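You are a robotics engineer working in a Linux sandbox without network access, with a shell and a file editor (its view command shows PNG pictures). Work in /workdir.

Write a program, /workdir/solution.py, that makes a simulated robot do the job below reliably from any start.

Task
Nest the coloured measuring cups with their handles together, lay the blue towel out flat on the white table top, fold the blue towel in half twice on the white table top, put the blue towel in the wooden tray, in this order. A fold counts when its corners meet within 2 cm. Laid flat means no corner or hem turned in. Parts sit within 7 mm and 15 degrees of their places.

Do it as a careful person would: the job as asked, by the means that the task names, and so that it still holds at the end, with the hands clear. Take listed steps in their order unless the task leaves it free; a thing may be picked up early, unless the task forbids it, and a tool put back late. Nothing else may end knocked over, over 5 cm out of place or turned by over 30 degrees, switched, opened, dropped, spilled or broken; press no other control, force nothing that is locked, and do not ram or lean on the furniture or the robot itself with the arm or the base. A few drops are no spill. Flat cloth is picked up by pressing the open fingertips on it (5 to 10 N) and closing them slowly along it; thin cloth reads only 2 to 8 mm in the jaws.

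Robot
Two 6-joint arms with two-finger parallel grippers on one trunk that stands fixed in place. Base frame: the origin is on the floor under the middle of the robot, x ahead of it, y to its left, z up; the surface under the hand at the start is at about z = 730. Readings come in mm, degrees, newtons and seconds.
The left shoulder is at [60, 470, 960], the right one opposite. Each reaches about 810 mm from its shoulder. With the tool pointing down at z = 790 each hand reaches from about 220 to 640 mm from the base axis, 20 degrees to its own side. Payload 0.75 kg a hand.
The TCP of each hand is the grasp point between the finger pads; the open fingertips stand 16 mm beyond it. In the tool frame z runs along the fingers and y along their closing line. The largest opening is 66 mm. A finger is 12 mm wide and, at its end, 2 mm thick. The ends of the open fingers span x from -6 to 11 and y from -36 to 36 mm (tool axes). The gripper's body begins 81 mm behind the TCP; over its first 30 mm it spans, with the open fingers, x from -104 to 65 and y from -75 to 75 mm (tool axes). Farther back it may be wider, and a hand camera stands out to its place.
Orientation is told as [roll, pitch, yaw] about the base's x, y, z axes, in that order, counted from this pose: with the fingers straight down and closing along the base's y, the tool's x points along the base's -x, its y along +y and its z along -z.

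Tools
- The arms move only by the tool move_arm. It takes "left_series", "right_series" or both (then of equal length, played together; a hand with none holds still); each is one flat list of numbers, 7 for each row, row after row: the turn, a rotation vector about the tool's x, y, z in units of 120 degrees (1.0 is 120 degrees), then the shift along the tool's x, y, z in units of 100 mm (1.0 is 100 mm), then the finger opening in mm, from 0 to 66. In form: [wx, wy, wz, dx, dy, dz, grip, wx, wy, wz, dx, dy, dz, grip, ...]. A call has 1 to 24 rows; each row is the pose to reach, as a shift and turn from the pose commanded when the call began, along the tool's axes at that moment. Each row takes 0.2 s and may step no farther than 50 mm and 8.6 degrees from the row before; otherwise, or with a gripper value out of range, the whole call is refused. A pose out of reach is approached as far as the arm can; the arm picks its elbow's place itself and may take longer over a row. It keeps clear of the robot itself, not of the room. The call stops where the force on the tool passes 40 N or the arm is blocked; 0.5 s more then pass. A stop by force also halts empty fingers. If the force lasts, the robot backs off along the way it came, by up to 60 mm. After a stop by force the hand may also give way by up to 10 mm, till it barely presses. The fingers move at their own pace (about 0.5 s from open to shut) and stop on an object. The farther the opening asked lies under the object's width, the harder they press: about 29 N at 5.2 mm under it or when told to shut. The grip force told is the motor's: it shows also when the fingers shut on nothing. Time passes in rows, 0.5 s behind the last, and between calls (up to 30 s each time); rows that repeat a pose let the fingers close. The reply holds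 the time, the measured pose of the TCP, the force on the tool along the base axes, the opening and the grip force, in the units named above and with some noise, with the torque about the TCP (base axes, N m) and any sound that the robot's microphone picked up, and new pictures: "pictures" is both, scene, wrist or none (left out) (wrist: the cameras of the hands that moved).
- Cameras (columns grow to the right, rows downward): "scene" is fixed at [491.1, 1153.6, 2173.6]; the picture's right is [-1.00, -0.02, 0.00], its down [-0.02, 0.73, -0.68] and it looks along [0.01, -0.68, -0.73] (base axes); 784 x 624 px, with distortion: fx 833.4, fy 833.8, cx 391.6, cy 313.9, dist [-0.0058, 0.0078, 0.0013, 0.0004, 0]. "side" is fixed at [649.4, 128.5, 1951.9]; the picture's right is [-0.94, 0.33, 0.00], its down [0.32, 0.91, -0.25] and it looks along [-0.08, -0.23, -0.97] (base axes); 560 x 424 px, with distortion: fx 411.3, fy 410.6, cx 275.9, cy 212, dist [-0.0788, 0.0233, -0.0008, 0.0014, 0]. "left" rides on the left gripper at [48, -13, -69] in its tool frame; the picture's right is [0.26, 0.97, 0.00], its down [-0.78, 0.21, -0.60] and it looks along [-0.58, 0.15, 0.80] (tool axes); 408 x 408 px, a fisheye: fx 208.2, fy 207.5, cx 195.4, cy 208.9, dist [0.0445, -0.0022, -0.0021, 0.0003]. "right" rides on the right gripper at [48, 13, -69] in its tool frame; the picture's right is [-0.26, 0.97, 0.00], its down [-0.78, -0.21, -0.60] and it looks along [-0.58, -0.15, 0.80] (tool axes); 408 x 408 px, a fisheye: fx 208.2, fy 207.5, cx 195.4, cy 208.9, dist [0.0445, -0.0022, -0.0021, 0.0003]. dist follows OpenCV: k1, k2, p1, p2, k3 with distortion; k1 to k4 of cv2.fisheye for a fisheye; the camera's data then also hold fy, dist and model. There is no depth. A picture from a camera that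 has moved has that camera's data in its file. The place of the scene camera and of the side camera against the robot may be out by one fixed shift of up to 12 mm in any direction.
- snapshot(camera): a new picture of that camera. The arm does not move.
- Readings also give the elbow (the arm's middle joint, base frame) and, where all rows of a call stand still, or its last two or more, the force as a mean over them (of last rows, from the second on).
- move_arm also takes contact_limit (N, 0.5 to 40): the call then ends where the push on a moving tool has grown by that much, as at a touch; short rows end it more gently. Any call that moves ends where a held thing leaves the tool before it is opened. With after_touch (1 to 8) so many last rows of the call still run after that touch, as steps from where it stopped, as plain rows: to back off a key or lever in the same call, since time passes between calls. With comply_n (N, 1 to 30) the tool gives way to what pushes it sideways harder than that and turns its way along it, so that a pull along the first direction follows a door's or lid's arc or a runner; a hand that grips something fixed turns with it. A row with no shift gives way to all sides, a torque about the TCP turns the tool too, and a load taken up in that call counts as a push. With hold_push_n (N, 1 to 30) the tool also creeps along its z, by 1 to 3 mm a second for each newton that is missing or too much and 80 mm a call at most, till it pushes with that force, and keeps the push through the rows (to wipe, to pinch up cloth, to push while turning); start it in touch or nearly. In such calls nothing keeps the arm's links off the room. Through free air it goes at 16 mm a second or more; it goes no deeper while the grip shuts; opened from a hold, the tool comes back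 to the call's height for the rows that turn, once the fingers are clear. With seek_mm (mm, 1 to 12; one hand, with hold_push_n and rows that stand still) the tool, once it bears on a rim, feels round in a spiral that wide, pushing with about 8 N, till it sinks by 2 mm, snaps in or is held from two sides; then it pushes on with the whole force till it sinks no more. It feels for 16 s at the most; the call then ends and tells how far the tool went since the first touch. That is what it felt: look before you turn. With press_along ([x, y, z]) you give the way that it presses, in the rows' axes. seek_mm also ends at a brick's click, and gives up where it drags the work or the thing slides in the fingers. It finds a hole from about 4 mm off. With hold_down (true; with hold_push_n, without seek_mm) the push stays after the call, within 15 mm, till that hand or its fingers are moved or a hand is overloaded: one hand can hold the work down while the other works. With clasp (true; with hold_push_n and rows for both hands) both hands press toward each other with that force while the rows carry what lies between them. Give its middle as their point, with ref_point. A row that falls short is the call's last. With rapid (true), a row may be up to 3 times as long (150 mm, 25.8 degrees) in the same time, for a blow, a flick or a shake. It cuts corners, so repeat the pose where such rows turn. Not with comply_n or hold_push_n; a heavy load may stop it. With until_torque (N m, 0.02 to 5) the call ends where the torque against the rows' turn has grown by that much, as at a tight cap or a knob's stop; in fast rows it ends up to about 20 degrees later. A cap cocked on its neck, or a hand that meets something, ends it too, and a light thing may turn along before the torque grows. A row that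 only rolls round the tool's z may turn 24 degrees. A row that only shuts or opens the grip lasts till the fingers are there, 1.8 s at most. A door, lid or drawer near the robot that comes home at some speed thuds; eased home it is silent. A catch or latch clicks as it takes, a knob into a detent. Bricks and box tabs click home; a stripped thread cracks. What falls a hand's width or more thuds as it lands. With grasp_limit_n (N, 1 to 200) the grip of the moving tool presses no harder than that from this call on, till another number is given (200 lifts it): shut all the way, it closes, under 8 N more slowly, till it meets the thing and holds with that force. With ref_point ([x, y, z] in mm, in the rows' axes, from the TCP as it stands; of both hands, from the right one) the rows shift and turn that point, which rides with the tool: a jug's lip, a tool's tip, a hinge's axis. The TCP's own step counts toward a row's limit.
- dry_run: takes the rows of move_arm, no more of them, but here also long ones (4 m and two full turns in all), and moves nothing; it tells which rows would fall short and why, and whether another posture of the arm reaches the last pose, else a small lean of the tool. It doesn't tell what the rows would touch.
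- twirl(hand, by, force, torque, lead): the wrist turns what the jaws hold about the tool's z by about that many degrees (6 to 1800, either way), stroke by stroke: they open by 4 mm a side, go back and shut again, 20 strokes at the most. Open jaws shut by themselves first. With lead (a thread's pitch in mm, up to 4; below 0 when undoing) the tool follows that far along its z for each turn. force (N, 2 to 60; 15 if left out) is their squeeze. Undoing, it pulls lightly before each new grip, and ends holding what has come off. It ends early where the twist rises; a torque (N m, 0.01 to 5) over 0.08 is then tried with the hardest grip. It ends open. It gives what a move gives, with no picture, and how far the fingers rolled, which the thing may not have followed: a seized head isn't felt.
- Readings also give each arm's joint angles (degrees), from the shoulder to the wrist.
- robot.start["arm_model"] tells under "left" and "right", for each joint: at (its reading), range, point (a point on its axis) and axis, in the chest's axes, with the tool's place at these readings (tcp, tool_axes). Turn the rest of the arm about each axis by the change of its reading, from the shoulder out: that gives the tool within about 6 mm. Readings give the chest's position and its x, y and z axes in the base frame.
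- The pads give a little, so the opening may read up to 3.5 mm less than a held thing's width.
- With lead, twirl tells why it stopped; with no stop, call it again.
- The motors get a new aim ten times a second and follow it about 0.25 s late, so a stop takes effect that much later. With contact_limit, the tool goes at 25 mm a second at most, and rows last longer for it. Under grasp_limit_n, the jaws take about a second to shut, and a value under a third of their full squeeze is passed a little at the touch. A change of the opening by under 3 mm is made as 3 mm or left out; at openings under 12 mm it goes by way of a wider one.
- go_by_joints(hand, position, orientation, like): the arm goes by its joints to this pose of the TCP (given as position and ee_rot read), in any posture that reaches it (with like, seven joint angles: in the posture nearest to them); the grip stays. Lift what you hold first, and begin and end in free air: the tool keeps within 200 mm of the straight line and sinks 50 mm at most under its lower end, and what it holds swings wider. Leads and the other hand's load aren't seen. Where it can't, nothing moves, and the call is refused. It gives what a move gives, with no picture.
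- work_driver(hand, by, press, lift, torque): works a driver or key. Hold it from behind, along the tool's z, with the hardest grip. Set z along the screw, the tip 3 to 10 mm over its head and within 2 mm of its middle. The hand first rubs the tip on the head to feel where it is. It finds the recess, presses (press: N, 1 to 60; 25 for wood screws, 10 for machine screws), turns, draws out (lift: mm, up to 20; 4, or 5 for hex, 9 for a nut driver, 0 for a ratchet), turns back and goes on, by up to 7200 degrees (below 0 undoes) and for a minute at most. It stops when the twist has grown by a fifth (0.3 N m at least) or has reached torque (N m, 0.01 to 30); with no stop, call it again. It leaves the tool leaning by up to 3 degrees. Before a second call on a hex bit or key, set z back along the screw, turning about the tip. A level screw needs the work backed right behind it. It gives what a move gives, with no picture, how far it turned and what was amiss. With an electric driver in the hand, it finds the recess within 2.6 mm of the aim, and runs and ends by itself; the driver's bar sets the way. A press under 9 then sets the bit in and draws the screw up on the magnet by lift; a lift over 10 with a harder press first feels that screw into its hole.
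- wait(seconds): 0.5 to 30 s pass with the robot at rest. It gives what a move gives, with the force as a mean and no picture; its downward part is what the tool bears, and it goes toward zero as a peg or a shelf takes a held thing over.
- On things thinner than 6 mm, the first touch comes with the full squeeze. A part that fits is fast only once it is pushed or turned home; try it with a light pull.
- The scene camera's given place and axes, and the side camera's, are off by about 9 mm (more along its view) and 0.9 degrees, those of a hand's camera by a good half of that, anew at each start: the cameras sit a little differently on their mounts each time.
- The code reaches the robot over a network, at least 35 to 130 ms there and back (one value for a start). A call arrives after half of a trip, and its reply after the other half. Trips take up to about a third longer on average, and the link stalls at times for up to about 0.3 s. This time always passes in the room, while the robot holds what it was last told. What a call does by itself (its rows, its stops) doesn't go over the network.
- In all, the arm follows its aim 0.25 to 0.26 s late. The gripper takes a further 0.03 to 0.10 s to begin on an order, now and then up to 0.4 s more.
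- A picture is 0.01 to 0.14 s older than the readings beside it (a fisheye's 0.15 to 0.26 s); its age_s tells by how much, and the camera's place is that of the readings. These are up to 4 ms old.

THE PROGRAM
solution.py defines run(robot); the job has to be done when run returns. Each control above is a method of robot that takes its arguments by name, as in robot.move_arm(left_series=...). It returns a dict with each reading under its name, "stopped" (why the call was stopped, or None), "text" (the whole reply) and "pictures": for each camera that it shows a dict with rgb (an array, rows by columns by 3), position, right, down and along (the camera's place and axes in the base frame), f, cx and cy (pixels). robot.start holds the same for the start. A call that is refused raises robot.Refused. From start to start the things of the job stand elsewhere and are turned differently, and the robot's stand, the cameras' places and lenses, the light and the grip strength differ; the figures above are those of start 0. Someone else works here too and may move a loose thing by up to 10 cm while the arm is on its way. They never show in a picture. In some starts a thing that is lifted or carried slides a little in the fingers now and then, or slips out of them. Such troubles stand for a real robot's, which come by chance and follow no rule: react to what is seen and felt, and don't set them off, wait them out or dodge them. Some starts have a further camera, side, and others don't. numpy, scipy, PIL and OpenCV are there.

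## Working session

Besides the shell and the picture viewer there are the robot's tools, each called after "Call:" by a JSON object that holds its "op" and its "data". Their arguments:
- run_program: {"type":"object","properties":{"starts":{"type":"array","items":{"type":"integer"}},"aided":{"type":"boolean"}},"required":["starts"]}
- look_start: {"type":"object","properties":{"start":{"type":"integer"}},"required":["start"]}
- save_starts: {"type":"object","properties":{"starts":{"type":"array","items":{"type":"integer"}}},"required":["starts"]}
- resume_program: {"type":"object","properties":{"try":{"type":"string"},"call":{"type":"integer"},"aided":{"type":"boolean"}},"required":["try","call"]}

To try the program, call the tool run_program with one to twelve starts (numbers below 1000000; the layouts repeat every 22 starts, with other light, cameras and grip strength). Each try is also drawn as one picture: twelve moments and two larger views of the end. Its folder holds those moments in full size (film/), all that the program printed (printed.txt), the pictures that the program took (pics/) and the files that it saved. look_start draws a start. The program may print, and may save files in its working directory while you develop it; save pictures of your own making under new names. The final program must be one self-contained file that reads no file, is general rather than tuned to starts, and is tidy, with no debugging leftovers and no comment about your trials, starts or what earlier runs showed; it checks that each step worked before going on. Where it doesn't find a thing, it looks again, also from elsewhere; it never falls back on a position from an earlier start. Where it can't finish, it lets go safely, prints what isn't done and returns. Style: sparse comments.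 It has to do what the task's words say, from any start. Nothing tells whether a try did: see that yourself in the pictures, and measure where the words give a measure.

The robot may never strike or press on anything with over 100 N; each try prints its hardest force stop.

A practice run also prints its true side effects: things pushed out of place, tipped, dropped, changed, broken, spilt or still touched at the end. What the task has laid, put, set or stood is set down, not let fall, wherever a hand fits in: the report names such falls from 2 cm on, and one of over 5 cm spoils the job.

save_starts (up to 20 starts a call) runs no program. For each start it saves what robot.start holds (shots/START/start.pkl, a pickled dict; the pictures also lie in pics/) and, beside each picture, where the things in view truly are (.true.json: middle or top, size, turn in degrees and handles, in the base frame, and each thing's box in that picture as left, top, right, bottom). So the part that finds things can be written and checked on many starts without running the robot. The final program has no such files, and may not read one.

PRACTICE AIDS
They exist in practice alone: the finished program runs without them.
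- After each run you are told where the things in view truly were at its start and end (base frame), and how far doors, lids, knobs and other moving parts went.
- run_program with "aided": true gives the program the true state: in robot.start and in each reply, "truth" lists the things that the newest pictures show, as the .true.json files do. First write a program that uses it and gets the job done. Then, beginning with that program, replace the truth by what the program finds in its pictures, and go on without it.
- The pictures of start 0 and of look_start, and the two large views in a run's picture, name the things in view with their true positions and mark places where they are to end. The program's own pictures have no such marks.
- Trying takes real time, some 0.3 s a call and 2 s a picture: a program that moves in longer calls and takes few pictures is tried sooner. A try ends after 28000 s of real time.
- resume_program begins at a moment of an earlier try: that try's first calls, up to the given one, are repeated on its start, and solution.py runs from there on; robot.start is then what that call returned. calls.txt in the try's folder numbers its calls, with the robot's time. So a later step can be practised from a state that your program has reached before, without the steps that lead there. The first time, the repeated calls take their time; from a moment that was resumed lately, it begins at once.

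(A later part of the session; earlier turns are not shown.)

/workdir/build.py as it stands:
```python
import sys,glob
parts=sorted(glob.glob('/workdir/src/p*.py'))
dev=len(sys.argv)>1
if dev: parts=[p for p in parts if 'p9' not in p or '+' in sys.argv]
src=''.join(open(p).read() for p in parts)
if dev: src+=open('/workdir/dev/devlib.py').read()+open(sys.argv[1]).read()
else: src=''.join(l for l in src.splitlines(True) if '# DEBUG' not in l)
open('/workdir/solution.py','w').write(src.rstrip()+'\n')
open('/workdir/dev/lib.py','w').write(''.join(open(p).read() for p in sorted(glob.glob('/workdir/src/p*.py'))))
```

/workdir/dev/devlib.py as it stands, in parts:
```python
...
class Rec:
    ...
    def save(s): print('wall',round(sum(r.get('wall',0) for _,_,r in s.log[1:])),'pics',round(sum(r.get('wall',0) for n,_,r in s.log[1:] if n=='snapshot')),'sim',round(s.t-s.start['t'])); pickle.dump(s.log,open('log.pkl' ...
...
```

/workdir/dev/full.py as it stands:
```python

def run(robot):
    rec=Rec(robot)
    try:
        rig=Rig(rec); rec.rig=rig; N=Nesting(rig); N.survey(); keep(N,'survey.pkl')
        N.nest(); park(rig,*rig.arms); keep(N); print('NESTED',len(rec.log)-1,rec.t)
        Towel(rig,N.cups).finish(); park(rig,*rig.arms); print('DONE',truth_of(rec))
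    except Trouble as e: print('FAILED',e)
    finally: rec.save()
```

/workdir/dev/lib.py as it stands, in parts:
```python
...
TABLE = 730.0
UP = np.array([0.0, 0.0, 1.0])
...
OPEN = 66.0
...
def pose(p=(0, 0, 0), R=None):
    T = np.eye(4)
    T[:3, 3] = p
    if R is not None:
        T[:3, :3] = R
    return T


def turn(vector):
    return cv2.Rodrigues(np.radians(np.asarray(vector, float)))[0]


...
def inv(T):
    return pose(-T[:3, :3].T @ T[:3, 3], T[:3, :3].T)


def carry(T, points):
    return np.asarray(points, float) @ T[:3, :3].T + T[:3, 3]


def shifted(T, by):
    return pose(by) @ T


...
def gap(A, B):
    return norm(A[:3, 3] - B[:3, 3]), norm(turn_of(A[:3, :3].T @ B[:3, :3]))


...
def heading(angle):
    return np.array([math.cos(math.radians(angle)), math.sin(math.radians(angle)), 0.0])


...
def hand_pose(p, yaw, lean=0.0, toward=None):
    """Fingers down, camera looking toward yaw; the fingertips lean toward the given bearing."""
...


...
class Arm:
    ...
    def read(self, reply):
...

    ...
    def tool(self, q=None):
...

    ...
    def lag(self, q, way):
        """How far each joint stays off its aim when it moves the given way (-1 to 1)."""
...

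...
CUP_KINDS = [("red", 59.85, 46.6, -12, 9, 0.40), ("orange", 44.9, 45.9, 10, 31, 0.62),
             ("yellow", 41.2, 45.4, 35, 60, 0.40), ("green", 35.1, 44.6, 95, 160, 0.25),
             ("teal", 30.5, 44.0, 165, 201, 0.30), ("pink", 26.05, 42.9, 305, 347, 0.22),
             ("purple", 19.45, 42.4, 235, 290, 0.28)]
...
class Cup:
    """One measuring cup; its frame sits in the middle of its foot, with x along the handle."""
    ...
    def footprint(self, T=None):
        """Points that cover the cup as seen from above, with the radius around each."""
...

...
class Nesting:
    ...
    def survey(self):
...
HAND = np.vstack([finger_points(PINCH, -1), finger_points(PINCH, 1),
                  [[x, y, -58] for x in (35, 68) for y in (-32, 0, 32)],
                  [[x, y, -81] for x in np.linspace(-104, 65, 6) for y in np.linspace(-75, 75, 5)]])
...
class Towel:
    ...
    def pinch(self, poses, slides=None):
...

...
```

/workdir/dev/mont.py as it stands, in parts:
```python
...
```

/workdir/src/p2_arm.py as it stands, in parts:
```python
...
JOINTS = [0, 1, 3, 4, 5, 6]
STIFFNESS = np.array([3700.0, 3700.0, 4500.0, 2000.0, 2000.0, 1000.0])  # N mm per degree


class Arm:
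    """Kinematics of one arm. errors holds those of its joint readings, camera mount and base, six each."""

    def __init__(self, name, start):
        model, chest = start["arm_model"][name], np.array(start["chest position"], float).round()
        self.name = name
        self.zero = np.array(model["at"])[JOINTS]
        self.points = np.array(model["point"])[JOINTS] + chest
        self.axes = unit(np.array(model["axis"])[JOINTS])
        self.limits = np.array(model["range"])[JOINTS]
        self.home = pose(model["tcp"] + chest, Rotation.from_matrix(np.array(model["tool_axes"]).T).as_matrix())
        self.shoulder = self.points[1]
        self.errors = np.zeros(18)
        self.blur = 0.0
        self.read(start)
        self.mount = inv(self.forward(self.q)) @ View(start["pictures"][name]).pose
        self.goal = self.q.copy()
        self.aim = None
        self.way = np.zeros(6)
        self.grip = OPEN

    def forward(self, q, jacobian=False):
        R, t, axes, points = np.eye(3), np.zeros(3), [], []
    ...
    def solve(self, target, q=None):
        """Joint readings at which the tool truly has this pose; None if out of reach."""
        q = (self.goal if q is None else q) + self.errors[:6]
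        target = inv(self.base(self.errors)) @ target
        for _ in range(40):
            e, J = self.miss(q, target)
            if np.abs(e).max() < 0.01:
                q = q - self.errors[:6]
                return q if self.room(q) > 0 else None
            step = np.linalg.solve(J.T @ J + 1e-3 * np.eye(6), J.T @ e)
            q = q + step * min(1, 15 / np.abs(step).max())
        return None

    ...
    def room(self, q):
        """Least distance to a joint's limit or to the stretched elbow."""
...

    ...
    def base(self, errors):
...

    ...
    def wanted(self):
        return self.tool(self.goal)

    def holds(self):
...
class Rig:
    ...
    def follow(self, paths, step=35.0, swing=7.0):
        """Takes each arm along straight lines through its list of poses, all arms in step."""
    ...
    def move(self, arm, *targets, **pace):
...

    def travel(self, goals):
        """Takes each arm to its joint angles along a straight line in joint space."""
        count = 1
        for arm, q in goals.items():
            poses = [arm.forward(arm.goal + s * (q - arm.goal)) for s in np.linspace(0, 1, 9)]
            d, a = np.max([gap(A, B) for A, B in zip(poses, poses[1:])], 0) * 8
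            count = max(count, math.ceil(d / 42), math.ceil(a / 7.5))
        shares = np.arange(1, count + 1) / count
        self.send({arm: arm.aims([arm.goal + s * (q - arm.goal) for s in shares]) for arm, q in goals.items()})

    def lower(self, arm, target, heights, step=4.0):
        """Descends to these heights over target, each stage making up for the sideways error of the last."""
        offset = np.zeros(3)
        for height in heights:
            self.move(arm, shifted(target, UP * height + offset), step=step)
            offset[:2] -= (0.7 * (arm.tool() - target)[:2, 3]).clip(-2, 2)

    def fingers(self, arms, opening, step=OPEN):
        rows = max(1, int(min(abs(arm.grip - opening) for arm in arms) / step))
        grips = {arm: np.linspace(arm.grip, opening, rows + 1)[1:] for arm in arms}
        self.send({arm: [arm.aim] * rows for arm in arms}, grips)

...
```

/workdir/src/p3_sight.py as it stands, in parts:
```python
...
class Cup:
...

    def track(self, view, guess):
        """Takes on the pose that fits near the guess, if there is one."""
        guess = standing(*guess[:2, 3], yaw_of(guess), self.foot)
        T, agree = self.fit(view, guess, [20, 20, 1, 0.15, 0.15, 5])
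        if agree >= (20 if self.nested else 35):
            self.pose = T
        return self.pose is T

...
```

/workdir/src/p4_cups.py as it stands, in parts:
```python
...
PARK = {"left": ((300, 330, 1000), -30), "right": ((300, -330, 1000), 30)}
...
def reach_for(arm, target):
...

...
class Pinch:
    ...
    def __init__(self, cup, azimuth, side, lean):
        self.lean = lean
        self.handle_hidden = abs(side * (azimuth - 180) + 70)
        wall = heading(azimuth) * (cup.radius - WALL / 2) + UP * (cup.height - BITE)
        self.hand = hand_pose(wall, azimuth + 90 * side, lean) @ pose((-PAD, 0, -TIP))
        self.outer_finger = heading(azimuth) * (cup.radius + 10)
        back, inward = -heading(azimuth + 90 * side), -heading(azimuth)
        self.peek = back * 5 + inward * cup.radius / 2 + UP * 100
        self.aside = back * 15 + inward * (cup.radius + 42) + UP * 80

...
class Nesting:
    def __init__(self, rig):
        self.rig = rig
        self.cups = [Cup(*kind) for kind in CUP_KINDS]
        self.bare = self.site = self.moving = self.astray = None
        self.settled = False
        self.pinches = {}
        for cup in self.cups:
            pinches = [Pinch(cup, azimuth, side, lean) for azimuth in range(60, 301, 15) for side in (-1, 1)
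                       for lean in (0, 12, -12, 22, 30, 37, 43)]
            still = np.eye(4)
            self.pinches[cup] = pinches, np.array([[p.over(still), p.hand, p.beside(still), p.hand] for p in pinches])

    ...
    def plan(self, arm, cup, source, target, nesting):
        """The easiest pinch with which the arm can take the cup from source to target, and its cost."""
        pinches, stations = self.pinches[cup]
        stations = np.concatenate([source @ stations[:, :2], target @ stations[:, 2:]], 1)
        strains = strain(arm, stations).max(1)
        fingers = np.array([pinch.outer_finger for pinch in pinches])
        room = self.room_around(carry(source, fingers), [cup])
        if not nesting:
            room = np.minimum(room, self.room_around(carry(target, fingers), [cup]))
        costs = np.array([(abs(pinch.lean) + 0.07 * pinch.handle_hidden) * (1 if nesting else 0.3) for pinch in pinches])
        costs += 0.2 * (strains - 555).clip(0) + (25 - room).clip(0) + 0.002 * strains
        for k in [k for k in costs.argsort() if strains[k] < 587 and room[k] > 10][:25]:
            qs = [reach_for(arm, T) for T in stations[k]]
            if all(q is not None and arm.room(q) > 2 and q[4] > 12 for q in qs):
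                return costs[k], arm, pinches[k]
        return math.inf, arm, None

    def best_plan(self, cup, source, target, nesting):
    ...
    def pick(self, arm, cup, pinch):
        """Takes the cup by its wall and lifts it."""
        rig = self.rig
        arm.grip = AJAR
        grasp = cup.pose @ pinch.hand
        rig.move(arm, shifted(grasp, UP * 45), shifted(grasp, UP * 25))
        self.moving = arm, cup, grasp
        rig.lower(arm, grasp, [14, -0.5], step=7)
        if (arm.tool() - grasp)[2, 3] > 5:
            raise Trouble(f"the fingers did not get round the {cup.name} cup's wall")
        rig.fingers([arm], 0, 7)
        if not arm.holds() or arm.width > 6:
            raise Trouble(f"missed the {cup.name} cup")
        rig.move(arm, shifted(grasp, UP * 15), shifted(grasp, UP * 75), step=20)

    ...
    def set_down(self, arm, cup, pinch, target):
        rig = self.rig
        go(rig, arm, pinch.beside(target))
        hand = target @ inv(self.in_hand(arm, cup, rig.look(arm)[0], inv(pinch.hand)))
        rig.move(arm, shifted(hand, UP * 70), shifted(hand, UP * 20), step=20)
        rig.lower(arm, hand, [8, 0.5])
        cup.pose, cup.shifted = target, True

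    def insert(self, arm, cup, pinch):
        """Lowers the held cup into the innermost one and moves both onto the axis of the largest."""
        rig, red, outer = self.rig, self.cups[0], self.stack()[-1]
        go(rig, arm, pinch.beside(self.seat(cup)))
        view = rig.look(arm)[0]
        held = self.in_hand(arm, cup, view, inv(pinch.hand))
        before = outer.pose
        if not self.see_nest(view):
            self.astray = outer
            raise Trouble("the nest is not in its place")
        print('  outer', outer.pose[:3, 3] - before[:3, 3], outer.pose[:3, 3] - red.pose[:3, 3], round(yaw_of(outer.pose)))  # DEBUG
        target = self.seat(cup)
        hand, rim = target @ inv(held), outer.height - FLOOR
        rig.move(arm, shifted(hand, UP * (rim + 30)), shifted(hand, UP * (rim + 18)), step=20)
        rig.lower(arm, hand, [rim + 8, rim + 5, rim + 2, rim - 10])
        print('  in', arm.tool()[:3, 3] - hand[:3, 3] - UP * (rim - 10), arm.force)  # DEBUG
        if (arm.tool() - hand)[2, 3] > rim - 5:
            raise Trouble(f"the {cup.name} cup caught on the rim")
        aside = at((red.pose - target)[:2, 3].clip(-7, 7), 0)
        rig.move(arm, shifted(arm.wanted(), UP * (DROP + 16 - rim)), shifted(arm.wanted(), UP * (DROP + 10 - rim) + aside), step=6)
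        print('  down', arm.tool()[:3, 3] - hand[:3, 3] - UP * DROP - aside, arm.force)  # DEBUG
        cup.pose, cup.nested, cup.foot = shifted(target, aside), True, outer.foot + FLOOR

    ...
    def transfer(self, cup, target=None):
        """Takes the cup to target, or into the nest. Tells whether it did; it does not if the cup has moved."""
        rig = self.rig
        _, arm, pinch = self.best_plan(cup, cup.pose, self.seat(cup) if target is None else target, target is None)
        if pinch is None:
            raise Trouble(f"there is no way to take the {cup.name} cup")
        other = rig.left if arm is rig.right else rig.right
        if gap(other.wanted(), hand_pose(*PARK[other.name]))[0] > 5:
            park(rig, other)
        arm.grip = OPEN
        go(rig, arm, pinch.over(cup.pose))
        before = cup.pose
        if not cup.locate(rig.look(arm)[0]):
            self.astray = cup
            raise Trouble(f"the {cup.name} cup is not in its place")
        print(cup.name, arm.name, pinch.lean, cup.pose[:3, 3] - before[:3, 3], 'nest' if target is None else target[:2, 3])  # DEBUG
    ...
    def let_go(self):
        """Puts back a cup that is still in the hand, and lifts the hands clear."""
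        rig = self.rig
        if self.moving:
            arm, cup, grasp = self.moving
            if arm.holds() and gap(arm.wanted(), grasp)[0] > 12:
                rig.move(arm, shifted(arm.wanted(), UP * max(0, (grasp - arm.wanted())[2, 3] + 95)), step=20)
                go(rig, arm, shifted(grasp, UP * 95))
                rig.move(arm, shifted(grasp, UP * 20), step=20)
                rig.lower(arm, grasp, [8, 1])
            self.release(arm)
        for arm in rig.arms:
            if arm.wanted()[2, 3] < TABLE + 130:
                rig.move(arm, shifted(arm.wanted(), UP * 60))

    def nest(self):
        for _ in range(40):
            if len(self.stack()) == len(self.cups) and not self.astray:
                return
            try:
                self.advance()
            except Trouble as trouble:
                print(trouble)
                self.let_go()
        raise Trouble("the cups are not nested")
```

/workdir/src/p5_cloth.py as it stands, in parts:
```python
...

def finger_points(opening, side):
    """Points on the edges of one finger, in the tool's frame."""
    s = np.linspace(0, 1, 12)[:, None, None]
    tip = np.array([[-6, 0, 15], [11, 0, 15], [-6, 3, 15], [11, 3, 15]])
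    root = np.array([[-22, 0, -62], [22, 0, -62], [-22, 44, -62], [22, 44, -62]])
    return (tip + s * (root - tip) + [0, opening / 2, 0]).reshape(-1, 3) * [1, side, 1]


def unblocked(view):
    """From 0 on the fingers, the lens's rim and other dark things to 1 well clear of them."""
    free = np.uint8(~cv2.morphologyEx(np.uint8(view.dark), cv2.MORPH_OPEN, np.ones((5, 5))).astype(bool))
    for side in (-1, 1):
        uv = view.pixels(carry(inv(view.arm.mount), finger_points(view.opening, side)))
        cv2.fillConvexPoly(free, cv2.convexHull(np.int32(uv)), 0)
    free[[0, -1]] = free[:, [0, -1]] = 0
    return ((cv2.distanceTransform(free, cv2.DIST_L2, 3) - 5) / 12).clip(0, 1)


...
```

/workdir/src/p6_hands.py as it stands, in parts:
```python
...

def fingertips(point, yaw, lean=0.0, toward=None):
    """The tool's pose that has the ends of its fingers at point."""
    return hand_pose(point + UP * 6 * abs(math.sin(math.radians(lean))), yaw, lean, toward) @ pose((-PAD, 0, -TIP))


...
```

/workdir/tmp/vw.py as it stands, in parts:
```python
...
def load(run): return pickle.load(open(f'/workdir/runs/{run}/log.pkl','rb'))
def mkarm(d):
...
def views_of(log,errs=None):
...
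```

```bash
cd /workdir; cat > tmp/lagfit.py <<'EOF'
exec(open('/workdir/tmp/vw.py').read())
np.set_printoptions(precision=2, suppress=True, linewidth=200)
def grav(a,q):
    # lever arms of elbow, wrist and tool masses about each joint
    R,t,axes,points=np.eye(3),np.zeros(3),[],[]
    for axis,point,angle in zip(a.axes,a.points,q-a.zero):
        axes.append(R@axis); points.append(R@point+t); R=R@turn(axis*angle); t=points[-1]-R@point
    T=pose(t,R)@a.home; axes=np.array(axes); points=np.array(points)
    hand=T[:3,3]-100*T[:3,2]
    lev=lambda p:np.cross(axes,p-points)[:,2]
    return lev(hand),lev(points[2]),lev(points[4])
D={}
for s in (0,1,2,3,4,5,6,7,10,13,16,17):
    log=load(f'044_start{s}')
    for i in (0,1):
        rows=[];prev=None
        for n,k,r in log[1:]:
            if n not in('move_arm','go_by_joints') or not r.get('arms'): continue
            a=mkarm(r['arms'][i]); a.read(r)
            moved=(n=='move_arm' and a.name+'_series' in k)
            if moved and prev is not None and not r['stopped'] and 'out of reach' not in r['text'] and a.tool()[2,3]>TABLE+70 and a.aim is not None and not (a.grip==0):
                rows.append(np.r_[a.q-a.aim,a.q-a.goal,a.way,a.q-prev,*grav(a,a.q),a.q])
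            prev=a.q.copy()
        D[s,i]=np.array(rows)
pickle.dump(D,open('tmp/lag.pkl','wb'))
for (s,i),A in D.items():
    if i==1 and s not in (0,10): continue
    out=[]
    for j in range(6):
        ok=(np.abs(A[:,18+j])>1.5)&(np.sign(A[:,18+j])==A[:,12+j])
        y=A[ok,j]; w=A[ok,12+j]; g=A[ok,24+j]/400
        X=np.c_[w,g,w*np.abs(g)] if j in(1,2,3,4) else np.c_[w]
        c=np.linalg.lstsq(X,y,rcond=None)[0]
        out.append(f'{c} {np.sqrt(np.mean(A[ok,6+j]**2)):.2f}>{np.std(y-X@c):.2f}')
    print(s,i,len(A),' | '.join(out))
EOF
python3 tmp/lagfit.py
```

```text
0 0 151 [-0.2] 0.20>0.17 | [-0.5  -1.15 -0.6 ] 0.72>0.22 | [-0.72 -0.43  0.35] 1.25>0.42 | [-0.18 -2.81  0.44] 0.39>0.15 | [-0.3  -2.31  0.63] 0.60>0.26 | [-0.26] 8.77>0.23
0 1 120 [-0.15] 0.17>0.16 | [-0.57 -1.15 -0.64] 0.40>0.23 | [-0.55 -0.6   0.1 ] 0.46>0.45 | [-0.15 -0.89 -1.57] 0.28>0.26 | [-0.36  0.39  1.52] 0.35>0.30 | [-0.25] 0.40>0.27
1 0 164 [-0.34] 0.77>0.30 | [-2.5  -1.59  1.32] 1.47>1.02 | [ 0.82  0.04 -1.57] 1.18>0.67 | [   0.03  162.52 -167.06] 0.18>0.08 | [-0.15 -1.73 -1.53] 0.54>0.37 | [-0.58] 9.25>0.44
2 0 166 [-0.2] 1.44>0.16 | [-0.44 -0.98 -0.58] 1.06>0.27 | [ 0.12 -0.72 -0.96] 1.62>0.42 | [-0.14 -1.55 -1.91] 0.17>0.08 | [-0.26  1.48 -1.  ] 0.54>0.26 | [-0.37] 13.04>0.21
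3 0 163 [-0.27] 0.60>0.22 | [-0.64 -1.54 -0.5 ] 1.05>0.65 | [-0.96 -0.18  0.7 ] 1.19>0.63 | [-0.16  2.17 -4.34] 0.31>0.17 | [-0.24 -3.04  0.18] 0.57>0.44 | [-0.45] 6.38>0.30
4 0 144 [-0.05] 0.52>0.33 | [ 0.53 -0.9  -1.56] 0.94>0.71 | [-1.93 -0.42  2.12] 0.92>0.62 | [-0.2   0.4  -2.27] 0.40>0.25 | [-0.06 -3.06 -4.94] 0.45>0.39 | [-0.15] 3.41>0.49
5 0 57 [-0.16] 1.09>0.11 | [-0.35 -1.15 -0.68] 1.72>0.18 | [-0.31 -0.49 -0.36] 3.18>0.26 | [  0.02  22.15 -30.85] 0.65>0.32 | [-0.16 -1.3  -1.15] 1.05>0.22 | [-0.37] 15.34>0.36
6 0 123 [-0.19] 0.25>0.18 | [-1.18 -1.16  0.11] 0.39>0.25 | [-0.68 -0.33  0.21] 0.44>0.42 | [   0.15  359.77 -369.72] 0.24>0.05 | [ -0.34 -26.38  24.96] 0.33>0.29 | [-0.24] 11.13>0.21
7 0 86 [-0.18] 0.18>0.17 | [-0.48 -1.17 -0.65] 0.29>0.24 | [ 0.32 -0.51 -1.12] 0.40>0.40 | [-0.24 -2.18  2.08] 0.14>0.09 | [-0.33 -1.92  4.59] 0.30>0.29 | [-0.44] 0.30>0.16
10 0 106 [-0.28] 0.88>0.19 | [-0.61 -1.42 -0.34] 0.94>0.42 | [-1.45 -0.57  1.37] 1.36>0.32 | [ -0.12  78.54 -82.31] 0.23>0.17 | [ -0.26 -11.19   2.92] 0.59>0.25 | [-0.32] 12.90>0.27
10 1 24 [-0.21] 0.10>0.08 | [-0.01 -1.28 -0.95] 0.31>0.27 | [-3.3  -0.35  3.57] 0.57>0.51 | [-0.2  -3.14  1.2 ] 0.17>0.14 | [ -0.37  42.73 -44.6 ] 0.39>0.30 | [-0.31] 0.24>0.21
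13 0 52 [-0.17] 1.37>0.09 | [-0.15 -1.14 -0.79] 1.08>0.14 | [-0.72 -0.62  0.32] 1.58>0.30 | [-0.24  0.83 -0.59] 0.48>0.21 | [-0.29 -0.66  0.34] 0.88>0.27 | [-0.25] 10.90>0.22
16 0 80 [-0.2] 0.35>0.24 | [-0.35 -1.04 -0.76] 0.54>0.26 | [ 0.03 -0.75 -0.73] 0.64>0.36 | [-0.11 -2.42  0.91] 0.20>0.19 | [-0.33 -0.37 -0.56] 0.39>0.35 | [-0.2] 4.82>0.32
17 0 174 [-0.21] 0.21>0.20 | [-0.68 -1.15 -0.42] 0.38>0.36 | [-1.38 -0.7   1.2 ] 0.60>0.59 | [ 0.01  2.74 -7.46] 0.17>0.15 | [-0.28  0.86 -3.33] 0.41>0.39 | [-0.24] 0.26>0.26
```

```bash
cd /workdir; cat tmp/t4.py; cat tmp/oor.py | head -30; grep -v -E "^\s*$" runs/044_start16/printed.txt | head -40 | cut -c1-200
```

```text
import sys,time,pickle,glob,json; sys.path.insert(0,'dev')
from lib import *
import cam0
np.set_printoptions(precision=0,suppress=True,linewidth=200)
class R: pass
for s in range(22):
  rb=R(); rb.start=pickle.load(open(f'shots/{s}/start.pkl','rb')); rig=Rig(rb); N=Nesting(rig)
  th=[]
  for f in sorted(glob.glob(f'shots/{s}/pics/*.true.json')): th+=json.load(open(f))['things']
  tc=cam0.true_cups(th); tb=[o for o in th if 'table' in o['name']][0]; tw=[o for o in th if 'towel' in o['name']][0]
  for i,c in enumerate(N.cups): c.pose=standing(*tc[i])
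  N.bare=np.uint8((GRID[...,0]>tb['top'][0]-340)&(GRID[...,1]<tb['top'][1]+490))
  P=((np.array(tw['corners'])[:,:2]-GRID[0,0,:2])/CELL).astype(np.int32); cv2.fillPoly(N.bare,[P],0); cv2.polylines(N.bare,[P],True,0,20)
  out=[]; t=time.time()
  def transfer(cup,target=None):
    goal=N.seat(cup) if target is None else target
    c,a,p=N.best_plan(cup,cup.pose,goal,target is None)
    out.append('%s %s%s%s'%(cup.name[:2],a.name[0].upper(),p.lean if p else 'NONE','' if target is None else '>(%d,%d)'%tuple(goal[:2,3]))); cup.pose=goal
  N.transfer=transfer
  try: N.nest()
  except Exception as e: out.append(repr(e))
  print(s,int(tb['top'][1]+490),' | '.join(out),round(time.time()-t))
exec(open('/workdir/tmp/vw.py').read())
for run in sys.argv[1:]:
    log=load(run); last=None
    for j,(n,k,r) in enumerate(log):
        if 'out of reach' in r.get('text','') and r.get('arms'):
            for i,h in enumerate(('left','right')):
                if h+'_series' not in k: continue
                A=mkarm(r['arms'][i]); A.read(r); W=A.forward(A.aim); T=A.forward(A.q)
                if gap(W,T)[0]<6 and len(k)>1: continue
                if last is None or norm(last-W[:3,3])>12:
                    print(run,j,h,'aim',W[:3,3].round(),'wrist',(W[:3,3]-200*W[:3,2]).round(),'yaw',round(bearing(-W[:3,0])),'got',T[:3,3].round(),'q',A.aim.round(),[l[:200] for l in r['text'].split('\n') if 'out of reach' in l])
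                last=W[:3,3]
red left 22 [-0.3  1.4  1.2] [390. 230.]
  held 29 [5.1 1.1 1.4] [-0.3  1.  -4.5] 2.2
  placed [-1.7 -1.8  1.6] -0.4 []
orange right -12 [-0.2 -0.3  1.6] [254.  28.]
STOP stopped in row 15 (right hand): the arm was blocked; the com
move stopped: stopped in row 15 (right hand): the arm was blocked; the commanded pose is now the measured one
orange right -12 [-1.7 -1.1  0.2] [254.  28.]
STOP stopped in row 16 (right hand): the arm was blocked; the com
move stopped: stopped in row 16 (right hand): the arm was blocked; the commanded pose is now the measured one
orange right -12 [-0.  -0.1 -0.2] [254.  28.]
orange right -12 [-0.2 -0.1 -0. ] [254.  28.]
  held 0 [-0.  0. -0.] [-0.  0. -0.] 12.1
the orange cup is not in the hand
orange right -12 [-1.4 -1.7  0.1] [254.  28.]
  held 0 [-0. -0. -0.] [-0. -0.  0.] 13.2
the orange cup is not in the hand
orange right -12 [-1.6 -3.1 -0.2] [254.  28.]
the right hand cannot reach [ 567. -190.  826.]
orange right -12 [-0.5  0.2  0.8] [254.  28.]
  held 57 [-0.5 -0.7  1.1] [ 0.6 -0.4 -3.9] 2.2
  placed [1.3 0.  2.8] -0.2 []
orange left 0 [ 0.6  1.4 -0.8] nest
  held 26 [ 0.3  1.5 -2.7] [0.5 2.1 5.3] 1.3
  outer [ 1.9 -1.  -0.6] [0. 0. 0.] 60
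  in [ 0.4  0.5 -3.1] [-0.4  0.6  1.6]
  down [ 0.1  1.1 -3. ] [1.4 0.2 1.8]
  placed [0.7 4.  2.7] 0.5 [np.float64(3.8)]
yellow left 0 [-0.5 -0.7  1.4] nest
missed the yellow cup
the yellow cup is not in its place
yellow left 0 [-0.2 -0.6  0. ] nest
move stopped: out of reach
yellow left 0 [ 0.3  0.1 -0.2] nest
move stopped: out of reach
yellow left 0 [-0.2 -0.1  0.6] nest
move stopped: out of reach
yellow left 0 [ 0.   0.  -0.1] nest
move stopped: out of reach
yellow left 0 [ 0.2  0.2 -0.3] nest
move stopped: out of reach
```

```bash
cd /workdir; cat > tmp/a.py <<'EOF'
exec(open('/workdir/tmp/vw.py').read())
log=load('044_start16')
on=False;cnt=0
for j,(n,k,r) in enumerate(log):
    if 'blocked' in (r.get('stopped') or '') and not on: on=True; j0=j; break
for j in range(j0-8,j0+48):
    n,k,r=log[j]
    if n in('snapshot','wait'): continue
    A=mkarm(r['arms'][1]); A.read(r)
    T=A.tool(); W=A.tool(A.aim)
    print(j,n[:4],len(k.get('right_series',[]))//7,'at',T[:3,3].round(),'aim',W[:3,3].round(),'q',A.q.round(),'dq',(A.q-A.aim).round(1),'w',A.width,'f',A.force.round(),(r['stopped'] or '')[:30])
EOF
python3 tmp/a.py | cut -c1-220 | head -34
```

```text
65 move 3 at [ 561. -185.  807.] aim [ 561. -188.  809.] q [  32.   48.   65.   -5.   54. -158.] dq [ 0.1  0.8 -1.1  0.3  0.7  0. ] w 21.6 f [3. 2. 3.] 
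66 move 2 at [ 560. -187.  796.] aim [ 561. -188.  798.] q [  32.   48.   66.   -5.   52. -158.] dq [ 0.   0.4 -0.2  0.3  0.2 -0.1] w 21.6 f [2. 2. 3.] 
67 move 3 at [ 558. -188.  780.] aim [ 560. -188.  784.] q [  32.   49.   67.   -5.   50. -157.] dq [-0.   0.3  0.1  0.2  0.  -0.1] w 21.6 f [1. 1. 2.] 
68 move 3 at [ 558. -189.  779.] aim [ 560. -188.  784.] q [  32.   49.   67.   -5.   50. -157.] dq [-0.   0.4  0.2  0.2 -0.1 -0.1] w 1.3 f [-1. -1.  3.] 
69 move 5 at [ 560. -188.  851.] aim [ 566. -184.  889.] q [  32.   44.   63.   -5.   60. -159.] dq [ 0.   3.5  0.5 -0.1 -0.3  0.1] w 1.3 f [-0.  0. -4.] 
70 move 24 at [361. -14. 855.] aim [363.  -9. 883.] q [57. 38. 74.  0. 56. 39.] dq [-0.1  2.9  0.2 -0.1  0.2 -0.1] w 1.3 f [ 6.  9. -2.] 
71 move 15 at [290.  12. 870.] aim [211.  42. 883.] q [ 66.  33.  79.  -2.  53. 152.] dq [-7.3  1.7 -0.4 -5.5 -0.3 -9.8] w 14.3 f [ 3. -8.  1.] stopped in row 15 (right hand)
72 go_b 0 at [296.   9. 869.] aim [211.  42. 883.] q [ 65.  33.  79.  -2.  53. 151.] dq [ -7.9   1.7  -0.5  -6.4  -0.1 -10.7] w 9.7 f [ 4. -0. -1.] 
73 move 1 at [297.   8. 872.] aim [292.  19. 905.] q [ 65.  33.  78.  -3.  54. 151.] dq [-0.6  3.1  0.7 -1.  -0.  -1.2] w 8.8 f [ 4. -3. -6.] 
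74 move 24 at [474. -93. 875.] aim [477. -90. 885.] q [ 44.  39.  68.  -4.  60. -44.] dq [-0.   0.6  0.7  0.2 -0.   0. ] w 2.2 f [-7. -7. -2.] 
75 move 14 at [ 559. -187.  875.] aim [ 563. -187.  884.] q [  32.   42.   62.   -5.   63. -159.] dq [ 0.1  0.6  0.5  0.1 -0.1  0.4] w 2.2 f [-8. -5. -0.] 
76 move 4 at [ 559. -187.  801.] aim [ 561. -188.  804.] q [  32.   48.   66.   -5.   53. -158.] dq [ 0.1  0.6 -0.5  0.   0.6 -0.1] w 2.2 f [2. 2. 1.] 
77 move 3 at [ 559. -187.  788.] aim [ 561. -188.  792.] q [  32.   49.   66.   -5.   52. -158.] dq [ 0.1  0.7 -0.5  0.1  0.5 -0.3] w 2.2 f [2. 2. 2.] 
78 move 2 at [ 558. -186.  782.] aim [ 559. -185.  785.] q [  32.   49.   67.   -5.   51. -157.] dq [-0.1  0.5 -0.3  0.1  0.5  0.1] w 2.2 f [1. 1. 2.] 
79 move 1 at [ 558. -186.  781.] aim [ 559. -185.  785.] q [  32.   49.   67.   -6.   50. -157.] dq [-0.1  0.5 -0.2  0.1  0.2  0.1] w 14.3 f [2. 1. 2.] 
80 move 3 at [ 557. -186.  805.] aim [ 566. -180.  840.] q [  32.   47.   66.   -5.   54. -158.] dq [-0.   3.1  0.8 -0.2 -0.1  0.2] w 14.3 f [-1. -0. -4.] 
81 move 2 at [ 557. -185.  865.] aim [ 563. -181.  900.] q [  32.   43.   63.   -5.   61. -159.] dq [-0.   3.1  0.7  0.1 -0.3  0.1] w 65.8 f [-1. -0. -4.] 
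82 move 1 at [ 558. -165.  881.] aim [ 561. -161.  890.] q [  34.   44.   56.   -5.   66. -157.] dq [-0.3  0.2  1.1  0.3 -0.3 -0.1] w 65.8 f [-10.  -7.  -2.] 
85 move 3 at [ 563. -188.  808.] aim [ 565. -188.  810.] q [  31.   47.   65.   -3.   54. -168.] dq [ 0.2  0.1 -0.1 -0.3  0.6  0.3] w 22.2 f [2. 2. 2.] 
86 move 2 at [ 564. -187.  796.] aim [ 566. -188.  799.] q [  31.   49.   65.   -3.   52. -168.] dq [ 0.2  0.4 -0.3 -0.3  0.6  0.3] w 22.2 f [1. 2. 2.] 
87 move 3 at [ 563. -187.  782.] aim [ 564. -185.  784.] q [  31.   50.   66.   -3.   51. -168.] dq [-0.2  0.1  0.  -0.1  0.5 -0.1] w 22.2 f [1. 2. 3.] 
88 move 3 at [ 562. -187.  780.] aim [ 564. -185.  784.] q [  31.   50.   66.   -3.   50. -168.] dq [-0.1  0.3  0.  -0.2  0.4  0.2] w 1.3 f [-1. -1.  3.] 
89 move 5 at [ 563. -189.  854.] aim [ 570. -184.  890.] q [  31.   44.   63.   -3.   60. -169.] dq [-0.1  3.1  0.8  0.1 -0.1 -0.2] w 1.3 f [-0.  0. -4.] 
90 move 24 at [368. -17. 856.] aim [370. -10. 884.] q [56. 38. 73.  1. 56. 29.] dq [-0.1  2.7  0.2 -0.1  0.2 -0.4] w 1.3 f [ 7.  8. -1.] 
91 move 16 at [285.  14. 870.] aim [211.  42. 883.] q [ 66.  33.  79.  -1.  53. 150.] dq [ -6.9   1.6  -0.3  -5.2  -0.4 -12.2] w 15.0 f [ 2. -8. -1.] stopped in row 16 (right hand)
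92 go_b 0 at [291.  11. 870.] aim [211.  42. 883.] q [ 66.  33.  79.  -2.  52. 148.] dq [ -7.5   1.5  -0.2  -5.8  -0.5 -13.7] w 11.0 f [7. 3. 0.] 
93 move 1 at [292.   9. 871.] aim [288.  20. 905.] q [ 65.  33.  79.  -2.  53. 148.] dq [-0.8  3.   1.  -0.6 -0.3 -1.6] w 10.6 f [ 5. -3. -6.] 
94 move 24 at [471. -86. 875.] aim [475. -84. 885.] q [ 45.  39.  68.  -2.  59. -46.] dq [ 0.2  0.6  0.6 -0.1  0.   0.4] w 2.2 f [-8. -8. -1.] 
95 move 15 at [ 561. -187.  875.] aim [ 567. -187.  885.] q [  31.   42.   62.   -3.   63. -169.] dq [ 0.3  0.1  1.5 -0.  -0.4  0.4] w 2.2 f [-8. -5.  0.] 
96 move 4 at [ 564. -187.  800.] aim [ 566. -188.  805.] q [  31.   48.   65.   -3.   53. -169.] dq [ 0.1  0.5 -0.3  0.2  0.3 -0.2] w 2.2 f [2. 2. 1.] 
97 move 3 at [ 564. -187.  788.] aim [ 566. -188.  793.] q [  31.   49.   65.   -3.   51. -169.] dq [ 0.1  0.5 -0.2  0.2  0.4 -0.2] w 2.2 f [2. 1. 2.] 
98 move 2 at [ 563. -186.  780.] aim [ 564. -185.  786.] q [  31.   50.   66.   -3.   50. -168.] dq [-0.1  0.7 -0.3 -0.1  0.2  0.1] w 2.2 f [1. 0. 2.] 
99 move 1 at [ 563. -186.  780.] aim [ 564. -185.  786.] q [  31.   50.   66.   -3.   50. -168.] dq [-0.   0.7 -0.2 -0.1  0.2  0.2] w 14.3 f [-0. -1.  2.] 
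100 move 3 at [ 562. -183.  804.] aim [ 571. -179.  840.] q [  31.   48.   65.   -3.   54. -168.] dq [ 0.2  3.4  0.3 -0.3  0.1  0.4] w 14.3 f [ 0.  1. -3.] 
```

```bash
cd /workdir; cat > tmp/a.py <<'EOF'
exec(open('/workdir/tmp/vw.py').read())
log=load('044_start16')
d=pickle.load(open('runs/044_start16/survey.pkl','rb'))
c=Cup(*CUP_KINDS[1]); c.pose=d['cups'][1]['pose']
A=mkarm(log[68][2]['arms'][1]); A.read(log[68][2]); held=inv(A.tool())@c.pose
for j in (70,71,91):
    A=mkarm(log[j][2]['arms'][1]); A.read(log[j][2]); T=A.tool()@held
    print(j,c.footprint(T)[0].round(),carry(A.tool(),HAND).min(0))
V=[v for v in views_of(log) if 100<v.j<150]
print([v.j for v in V])
import PIL.Image as I
ims=[v.rgb for v in V[:3]]
s=I.open('runs/044_start16/film/'+sorted(__import__('os').listdir('runs/044_start16/film'))[0]).convert('RGB'); print(s.size)
s=np.array(s.resize((int(408*s.size[0]/s.size[1]),408)))
I.fromarray(np.hstack(ims+[s])).save('tmp/m.png')
EOF
python3 tmp/a.py
```

```text
70 [[ 384.  -48.  801.]
 [ 361.  -96.  782.]
 [ 356. -108.  778.]
 [ 350. -120.  773.]] [ 267.3 -118.6  835. ]
71 [[250.  15. 816.]
 [207.  52. 810.]
 [197.  61. 808.]
 [186.  71. 807.]] [ 200.2 -110.9  850.5]
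91 [[246.  15. 815.]
 [201.  50. 809.]
 [191.  59. 808.]
 [180.  67. 807.]] [ 193.5 -112.3  850.6]
[104, 107, 116, 128, 137, 149]
(640, 400)
```

View /workdir/tmp/m.png

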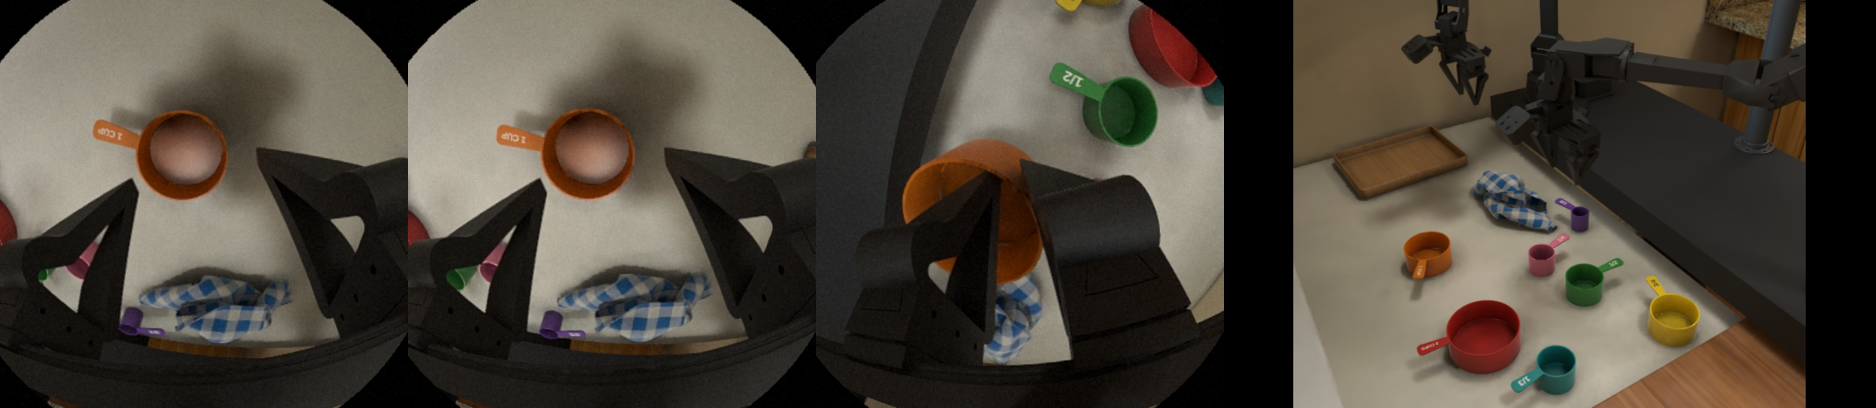

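```bash
cd /workdir; cp -r src src_044; python3 - <<'EOF'
import re
def sub(f,a,b,n=1):
    s=open(f).read(); assert s.count(a)>=1,(f,a); open(f,'w').write(s.replace(a,b) if n==0 else s.replace(a,b,n))
p2,p4,p5,p6='src/p2_arm.py','src/p4_cups.py','src/p5_cloth.py','src/p6_hands.py'
s=open(p5).read(); i=s.index('def finger_points'); j=s.index('def unblocked'); fp=s[i:j]; open(p5,'w').write(s[:i]+s[j:])
s=open(p6).read(); i=s.index('HAND = '); j=s.index('\n\ndef fingertips'); open(p6,'w').write(s[:i]+s[j:])
sub(p2,'''per degree


class Arm:''','''per degree
STAND_FRONT, STAND_TOP = 190.0, 855.0


'''+fp+'''HAND = np.vstack([finger_points(50, -1), finger_points(50, 1),
                  [[x, y, -58] for x in (35, 68) for y in (-32, 0, 32)],
                  [[x, y, -81] for x in np.linspace(-104, 65, 6) for y in np.linspace(-75, 75, 5)],
                  [50 * heading(angle) + UP * z for angle in range(0, 360, 45) for z in (-130, -200)]])


def crowded(T):
    """Tells whether the hand, in one pose or each of many, is too near the robot's stand."""
    x, z = (T[..., k, :3] @ HAND.T + T[..., k, 3:] for k in (0, 2))
    return ((x < STAND_FRONT) & (z < STAND_TOP)).any(-1)


class Arm:''')
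sub(p2,'''        self.way = np.zeros(6)
        self.grip = OPEN
''','''        self.way = np.zeros(6)
        self.offset = np.zeros(3)
        self.grip = OPEN
''')
sub(p2,"target = inv(self.base(self.errors)) @ target","target = inv(self.base(self.errors)) @ shifted(target, self.offset)")
sub(p2,'''        return self.tool(self.goal)
''','''        return shifted(self.tool(self.goal), -self.offset)

    def trim(self, height=True):
        """Makes up, from now on, for what the tool misses its goal by in free air."""
        error = (self.tool() - self.wanted())[:3, 3] + (0, 0, 0)
        self.offset[:2] -= (0.7 * error[:2]).clip(-2.5, 2.5)
        self.offset[2] = (self.offset[2] - height * error[2]).clip(-9, 9)
''')
sub(p2,'''        error = (self.tool() - self.wanted())[:3, 3] + (0, 0, 0)
''','''        error = (self.tool() - self.wanted())[:3, 3]
''')
sub(p2,'''        count = 1
        for arm, q in goals.items():
''','''        count = 1
        for arm, q in goals.items():
            arm.offset[:2] = 0
''')
s=open(p2).read(); i=s.index('    def lower'); j=s.index('    def fingers')
open(p2,'w').write(s[:i]+'''    def lower(self, targets, heights, step=4.0):
        """Descends in stages to these heights over the targets; the first stage has to end in free air."""
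        for stage, height in enumerate(heights):
            for arm in targets if stage else ():
                arm.trim(height=stage == 1)
            self.follow({arm: [shifted(T, UP * height)] for arm, T in targets.items()}, step=step)

'''+s[j:])
# cups
sub(p4,'''        self.lean = lean
''','''        self.lean, self.spot = lean, (azimuth, side)
''')
sub(p4,'''        self.pinches = {}
''','''        self.pinches, self.tried, self.failed = {}, None, []
''')
sub(p4,'''        for k in [k for k in costs.argsort() if strains[k] < 587 and room[k] > 10][:25]:
            qs = [reach_for(arm, T) for T in stations[k]]
            if all(q is not None and arm.room(q) > 2 and q[4] > 12 for q in qs):
                return costs[k], arm, pinches[k]
        return math.inf, arm, None
''','''        costs += [25 * self.failed.count((arm, cup, pinch.spot)) for pinch in pinches]
        possible = (strains < 587) & (room > 10) & ~crowded(stations).any(1)
        for k in [k for k in costs.argsort() if possible[k]][:25]:
            qs = [reach_for(arm, T) for T in stations[k]]
            if all(q is not None and arm.room(q) > 2 and q[4] > 12 for q in qs):
                way = [arm.tool(q) @ inv(pinches[k].hand) for q in np.linspace(qs[0], qs[2], 10)[1:]]
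                if min(map(cup.nearest, way)) > min(STAND_FRONT + 5, cup.nearest(source)):
                    return costs[k], arm, pinches[k]
        return math.inf, arm, None
''')
sub('src/p3_sight.py','''    def track(self, view, guess):''','''    def nearest(self, T):
        """The least x of the cup in this pose."""
        points, radii = self.footprint(T)
        return (points[:, 0] - radii).min()

    def track(self, view, guess):''')
sub(p4,'''        rig.move(arm, shifted(grasp, UP * 45), shifted(grasp, UP * 25))
        self.moving = arm, cup, grasp
        rig.lower(arm, grasp, [14, -0.5], step=7)
''','''        rig.move(arm, shifted(grasp, UP * 60), shifted(grasp, UP * 42))
        self.moving = arm, cup, grasp
        rig.lower({arm: grasp}, [24, 13, 0], step=6.5)
''')
sub(p4,'''        rig.move(arm, shifted(hand, UP * 70), shifted(hand, UP * 20), step=20)
        rig.lower(arm, hand, [8, 0.5])
''','''        rig.move(arm, shifted(hand, UP * 70), shifted(hand, UP * 32), step=20)
        rig.lower({arm: hand}, [18, 8, 0.5], step=5)
''')
sub(p4,'''        rig.move(arm, shifted(hand, UP * (rim + 30)), shifted(hand, UP * (rim + 18)), step=20)
        rig.lower(arm, hand, [rim + 8, rim + 5, rim + 2, rim - 10])
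''','''        rig.move(arm, shifted(hand, UP * (rim + 38)), shifted(hand, UP * (rim + 29)), step=20)
        rig.lower({arm: hand}, [rim + 17, rim + 8, rim + 5, rim + 2, rim - 10])
''')
sub(p4,'''                rig.move(arm, shifted(grasp, UP * 20), step=20)
                rig.lower(arm, grasp, [8, 1])
''','''                rig.move(arm, shifted(grasp, UP * 32), step=20)
                rig.lower({arm: grasp}, [18, 1], step=5)
''')
sub(p4,'''        other = rig.left if arm is rig.right else rig.right
        if gap(other.wanted(), hand_pose(*PARK[other.name]))[0] > 5:''','''        self.tried = arm, cup, pinch.spot
        other = rig.left if arm is rig.right else rig.right
        if gap(other.wanted(), hand_pose(*PARK[other.name]))[0] > 20:''')
sub(p4,'''                print(trouble)
                self.let_go()
''','''                print(trouble)
                self.failed.append(self.tried)
                self.let_go()
''')
sub(p4,'''        rig.fingers([arm], 0, 7)
''','''        print('  grasp', (arm.tool() - grasp)[:3, 3], arm.offset)  # DEBUG
        rig.fingers([arm], 0, 7)
''')
EOF
python3 build.py dev/full.py; time python3 tmp/t4.py | cut -c1-230
```

```text
0 300 te L0>(436,252) | re L30>(540,220) | re L0>(540,220) | re L0>(540,220) | re L0>(540,220) | re L0>(540,220) | re L0>(540,220) | re L0>(540,220) | re L0>(540,220) | re L0>(540,220) | re L0>(540,220) | re L0>(540,220) | re L0>(
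1 350 te L0>(464,280) | re L-12>(570,270) | re L0>(570,270) | re L0>(570,270) | re L0>(570,270) | re L0>(570,270) | re L0>(570,270) | re L0>(570,270) | re L0>(570,270) | re L0>(570,270) | re L0>(570,270) | re L0>(570,270) | re L0>
2 350 re L0>(570,270) | re L0>(570,270) | re L0>(570,270) | re L0>(570,270) | re L0>(570,270) | re L0>(570,270) | re L0>(570,270) | re L0>(570,270) | re L0>(570,270) | re L0>(570,270) | re L0>(570,270) | re L0>(570,270) | re L0>(5
3 300 ye L0>(422,210) | re L-12>(540,220) | re L0>(540,220) | re L0>(540,220) | re L0>(540,220) | re L0>(540,220) | re L0>(540,220) | re L0>(540,220) | re L0>(540,220) | re L0>(540,220) | re L0>(540,220) | re L0>(540,220) | re L0>
4 350 te L0>(464,308) | re L-12>(570,270) | re L0>(570,270) | re L0>(570,270) | re L0>(570,270) | re L0>(570,270) | re L0>(570,270) | re L0>(570,270) | re L0>(570,270) | re L0>(570,270) | re L0>(570,270) | re L0>(570,270) | re L0>
5 300 re L22>(530,220) | re L0>(530,220) | re L0>(530,220) | re L0>(530,220) | re L0>(530,220) | re L0>(530,220) | re L0>(530,220) | re L0>(530,220) | re L0>(530,220) | re L0>(530,220) | re L0>(530,220) | re L0>(530,220) | re L0>(
6 350 te L0>(464,308) | re L0>(570,270) | re L0>(570,270) | re L0>(570,270) | re L0>(570,270) | re L0>(570,270) | re L0>(570,270) | re L0>(570,270) | re L0>(570,270) | re L0>(570,270) | re L0>(570,270) | re L0>(570,270) | re L0>(5
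7 350 re L0>(570,270) | re L0>(570,270) | re L0>(570,270) | re L0>(570,270) | re L0>(570,270) | re L0>(570,270) | re L0>(570,270) | re L0>(570,270) | re L0>(570,270) | re L0>(570,270) | re L0>(570,270) | re L0>(570,270) | re L0>(5
8 350 te L0>(464,294) | re L0>(570,270) | re L0>(570,270) | re L0>(570,270) | re L0>(570,270) | re L0>(570,270) | re L0>(570,270) | re L0>(570,270) | re L0>(570,270) | re L0>(570,270) | re L0>(570,270) | re L0>(570,270) | re L0>(5
9 350 te L0>(464,308) | re L0>(570,270) | re L0>(570,270) | re L0>(570,270) | re L0>(570,270) | re L0>(570,270) | re L0>(570,270) | re L0>(570,270) | re L0>(570,270) | re L0>(570,270) | re L0>(570,270) | re L0>(570,270) | re L0>(5
10 300 te LNONE | re L-12>(540,220) | re L0>(540,220) | re L0>(540,220) | re L0>(540,220) | re L0>(540,220) | re L0>(540,220) | re L0>(540,220) | re L0>(540,220) | re L0>(540,220) | re L0>(540,220) | re L0>(540,220) | re L0>(540,2
11 350 re L-12>(570,270) | re L0>(570,270) | re L0>(570,270) | re L0>(570,270) | re L0>(570,270) | re L0>(570,270) | re L0>(570,270) | re L0>(570,270) | re L0>(570,270) | re L0>(570,270) | re L0>(570,270) | re L0>(570,270) | re L0
12 350 re L-12>(510,270) | re L0>(510,270) | re L0>(510,270) | re L0>(510,270) | re L0>(510,270) | re L0>(510,270) | re L0>(510,270) | re L0>(510,270) | re L0>(510,270) | re L0>(510,270) | re L0>(510,270) | re L0>(510,270) | re L0
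13 250 re L30>(520,170) | re L0>(520,170) | re L0>(520,170) | re L0>(520,170) | re L0>(520,170) | re L0>(520,170) | re L0>(520,170) | re L0>(520,170) | re L0>(520,170) | re L0>(520,170) | re L0>(520,170) | re L0>(520,170) | re L0>
14 350 te L0>(464,294) | re L22>(570,270) | re L0>(570,270) | re L0>(570,270) | re L0>(570,270) | re L0>(570,270) | re L0>(570,270) | re L0>(570,270) | re L0>(570,270) | re L0>(570,270) | re L0>(570,270) | re L0>(570,270) | re L0>
15 350 te L0>(478,210) | re L22>(570,270) | re L0>(570,270) | re L0>(570,270) | re L0>(570,270) | re L0>(570,270) | re L0>(570,270) | re L0>(570,270) | re L0>(570,270) | re L0>(570,270) | re L0>(570,270) | re L0>(570,270) | re L0>
16 300 te L0>(436,238) | re L-12>(540,220) | re L0>(540,220) | re L0>(540,220) | re L0>(540,220) | re L0>(540,220) | re L0>(540,220) | re L0>(540,220) | re L0>(540,220) | re L0>(540,220) | re L0>(540,220) | re L0>(540,220) | re L0
17 300 te L0>(450,154) | re L-12>(540,220) | re L0>(540,220) | re L0>(540,220) | re L0>(540,220) | re L0>(540,220) | re L0>(540,220) | re L0>(540,220) | re L0>(540,220) | re L0>(540,220) | re L0>(540,220) | re L0>(540,220) | re L0
18 300 ye LNONE | re L22>(480,220) | re L0>(480,220) | re L0>(480,220) | re L0>(480,220) | re L0>(480,220) | re L0>(480,220) | re L0>(480,220) | re L0>(480,220) | re L0>(480,220) | re L0>(480,220) | re L0>(480,220) | re L0>(480,22
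19 300 re L0>(500,220) | re L0>(500,220) | re L0>(500,220) | re L0>(500,220) | re L0>(500,220) | re L0>(500,220) | re L0>(500,220) | re L0>(500,220) | re L0>(500,220) | re L0>(500,220) | re L0>(500,220) | re L0>(500,220) | re L0>(
20 300 re L37>(540,220) | re L0>(540,220) | re L0>(540,220) | re L0>(540,220) | re L0>(540,220) | re L0>(540,220) | re L0>(540,220) | re L0>(540,220) | re L0>(540,220) | re L0>(540,220) | re L0>(540,220) | re L0>(540,220) | re L0>
21 350 re L0>(570,270) | re L0>(570,270) | re L0>(570,270) | re L0>(570,270) | re L0>(570,270) | re L0>(570,270) | re L0>(570,270) | re L0>(570,270) | re L0>(570,270) | re L0>(570,270) | re L0>(570,270) | re L0>(570,270) | re L0>(
real	0m15.937s
user	0m15.860s
sys	0m0.191s
```

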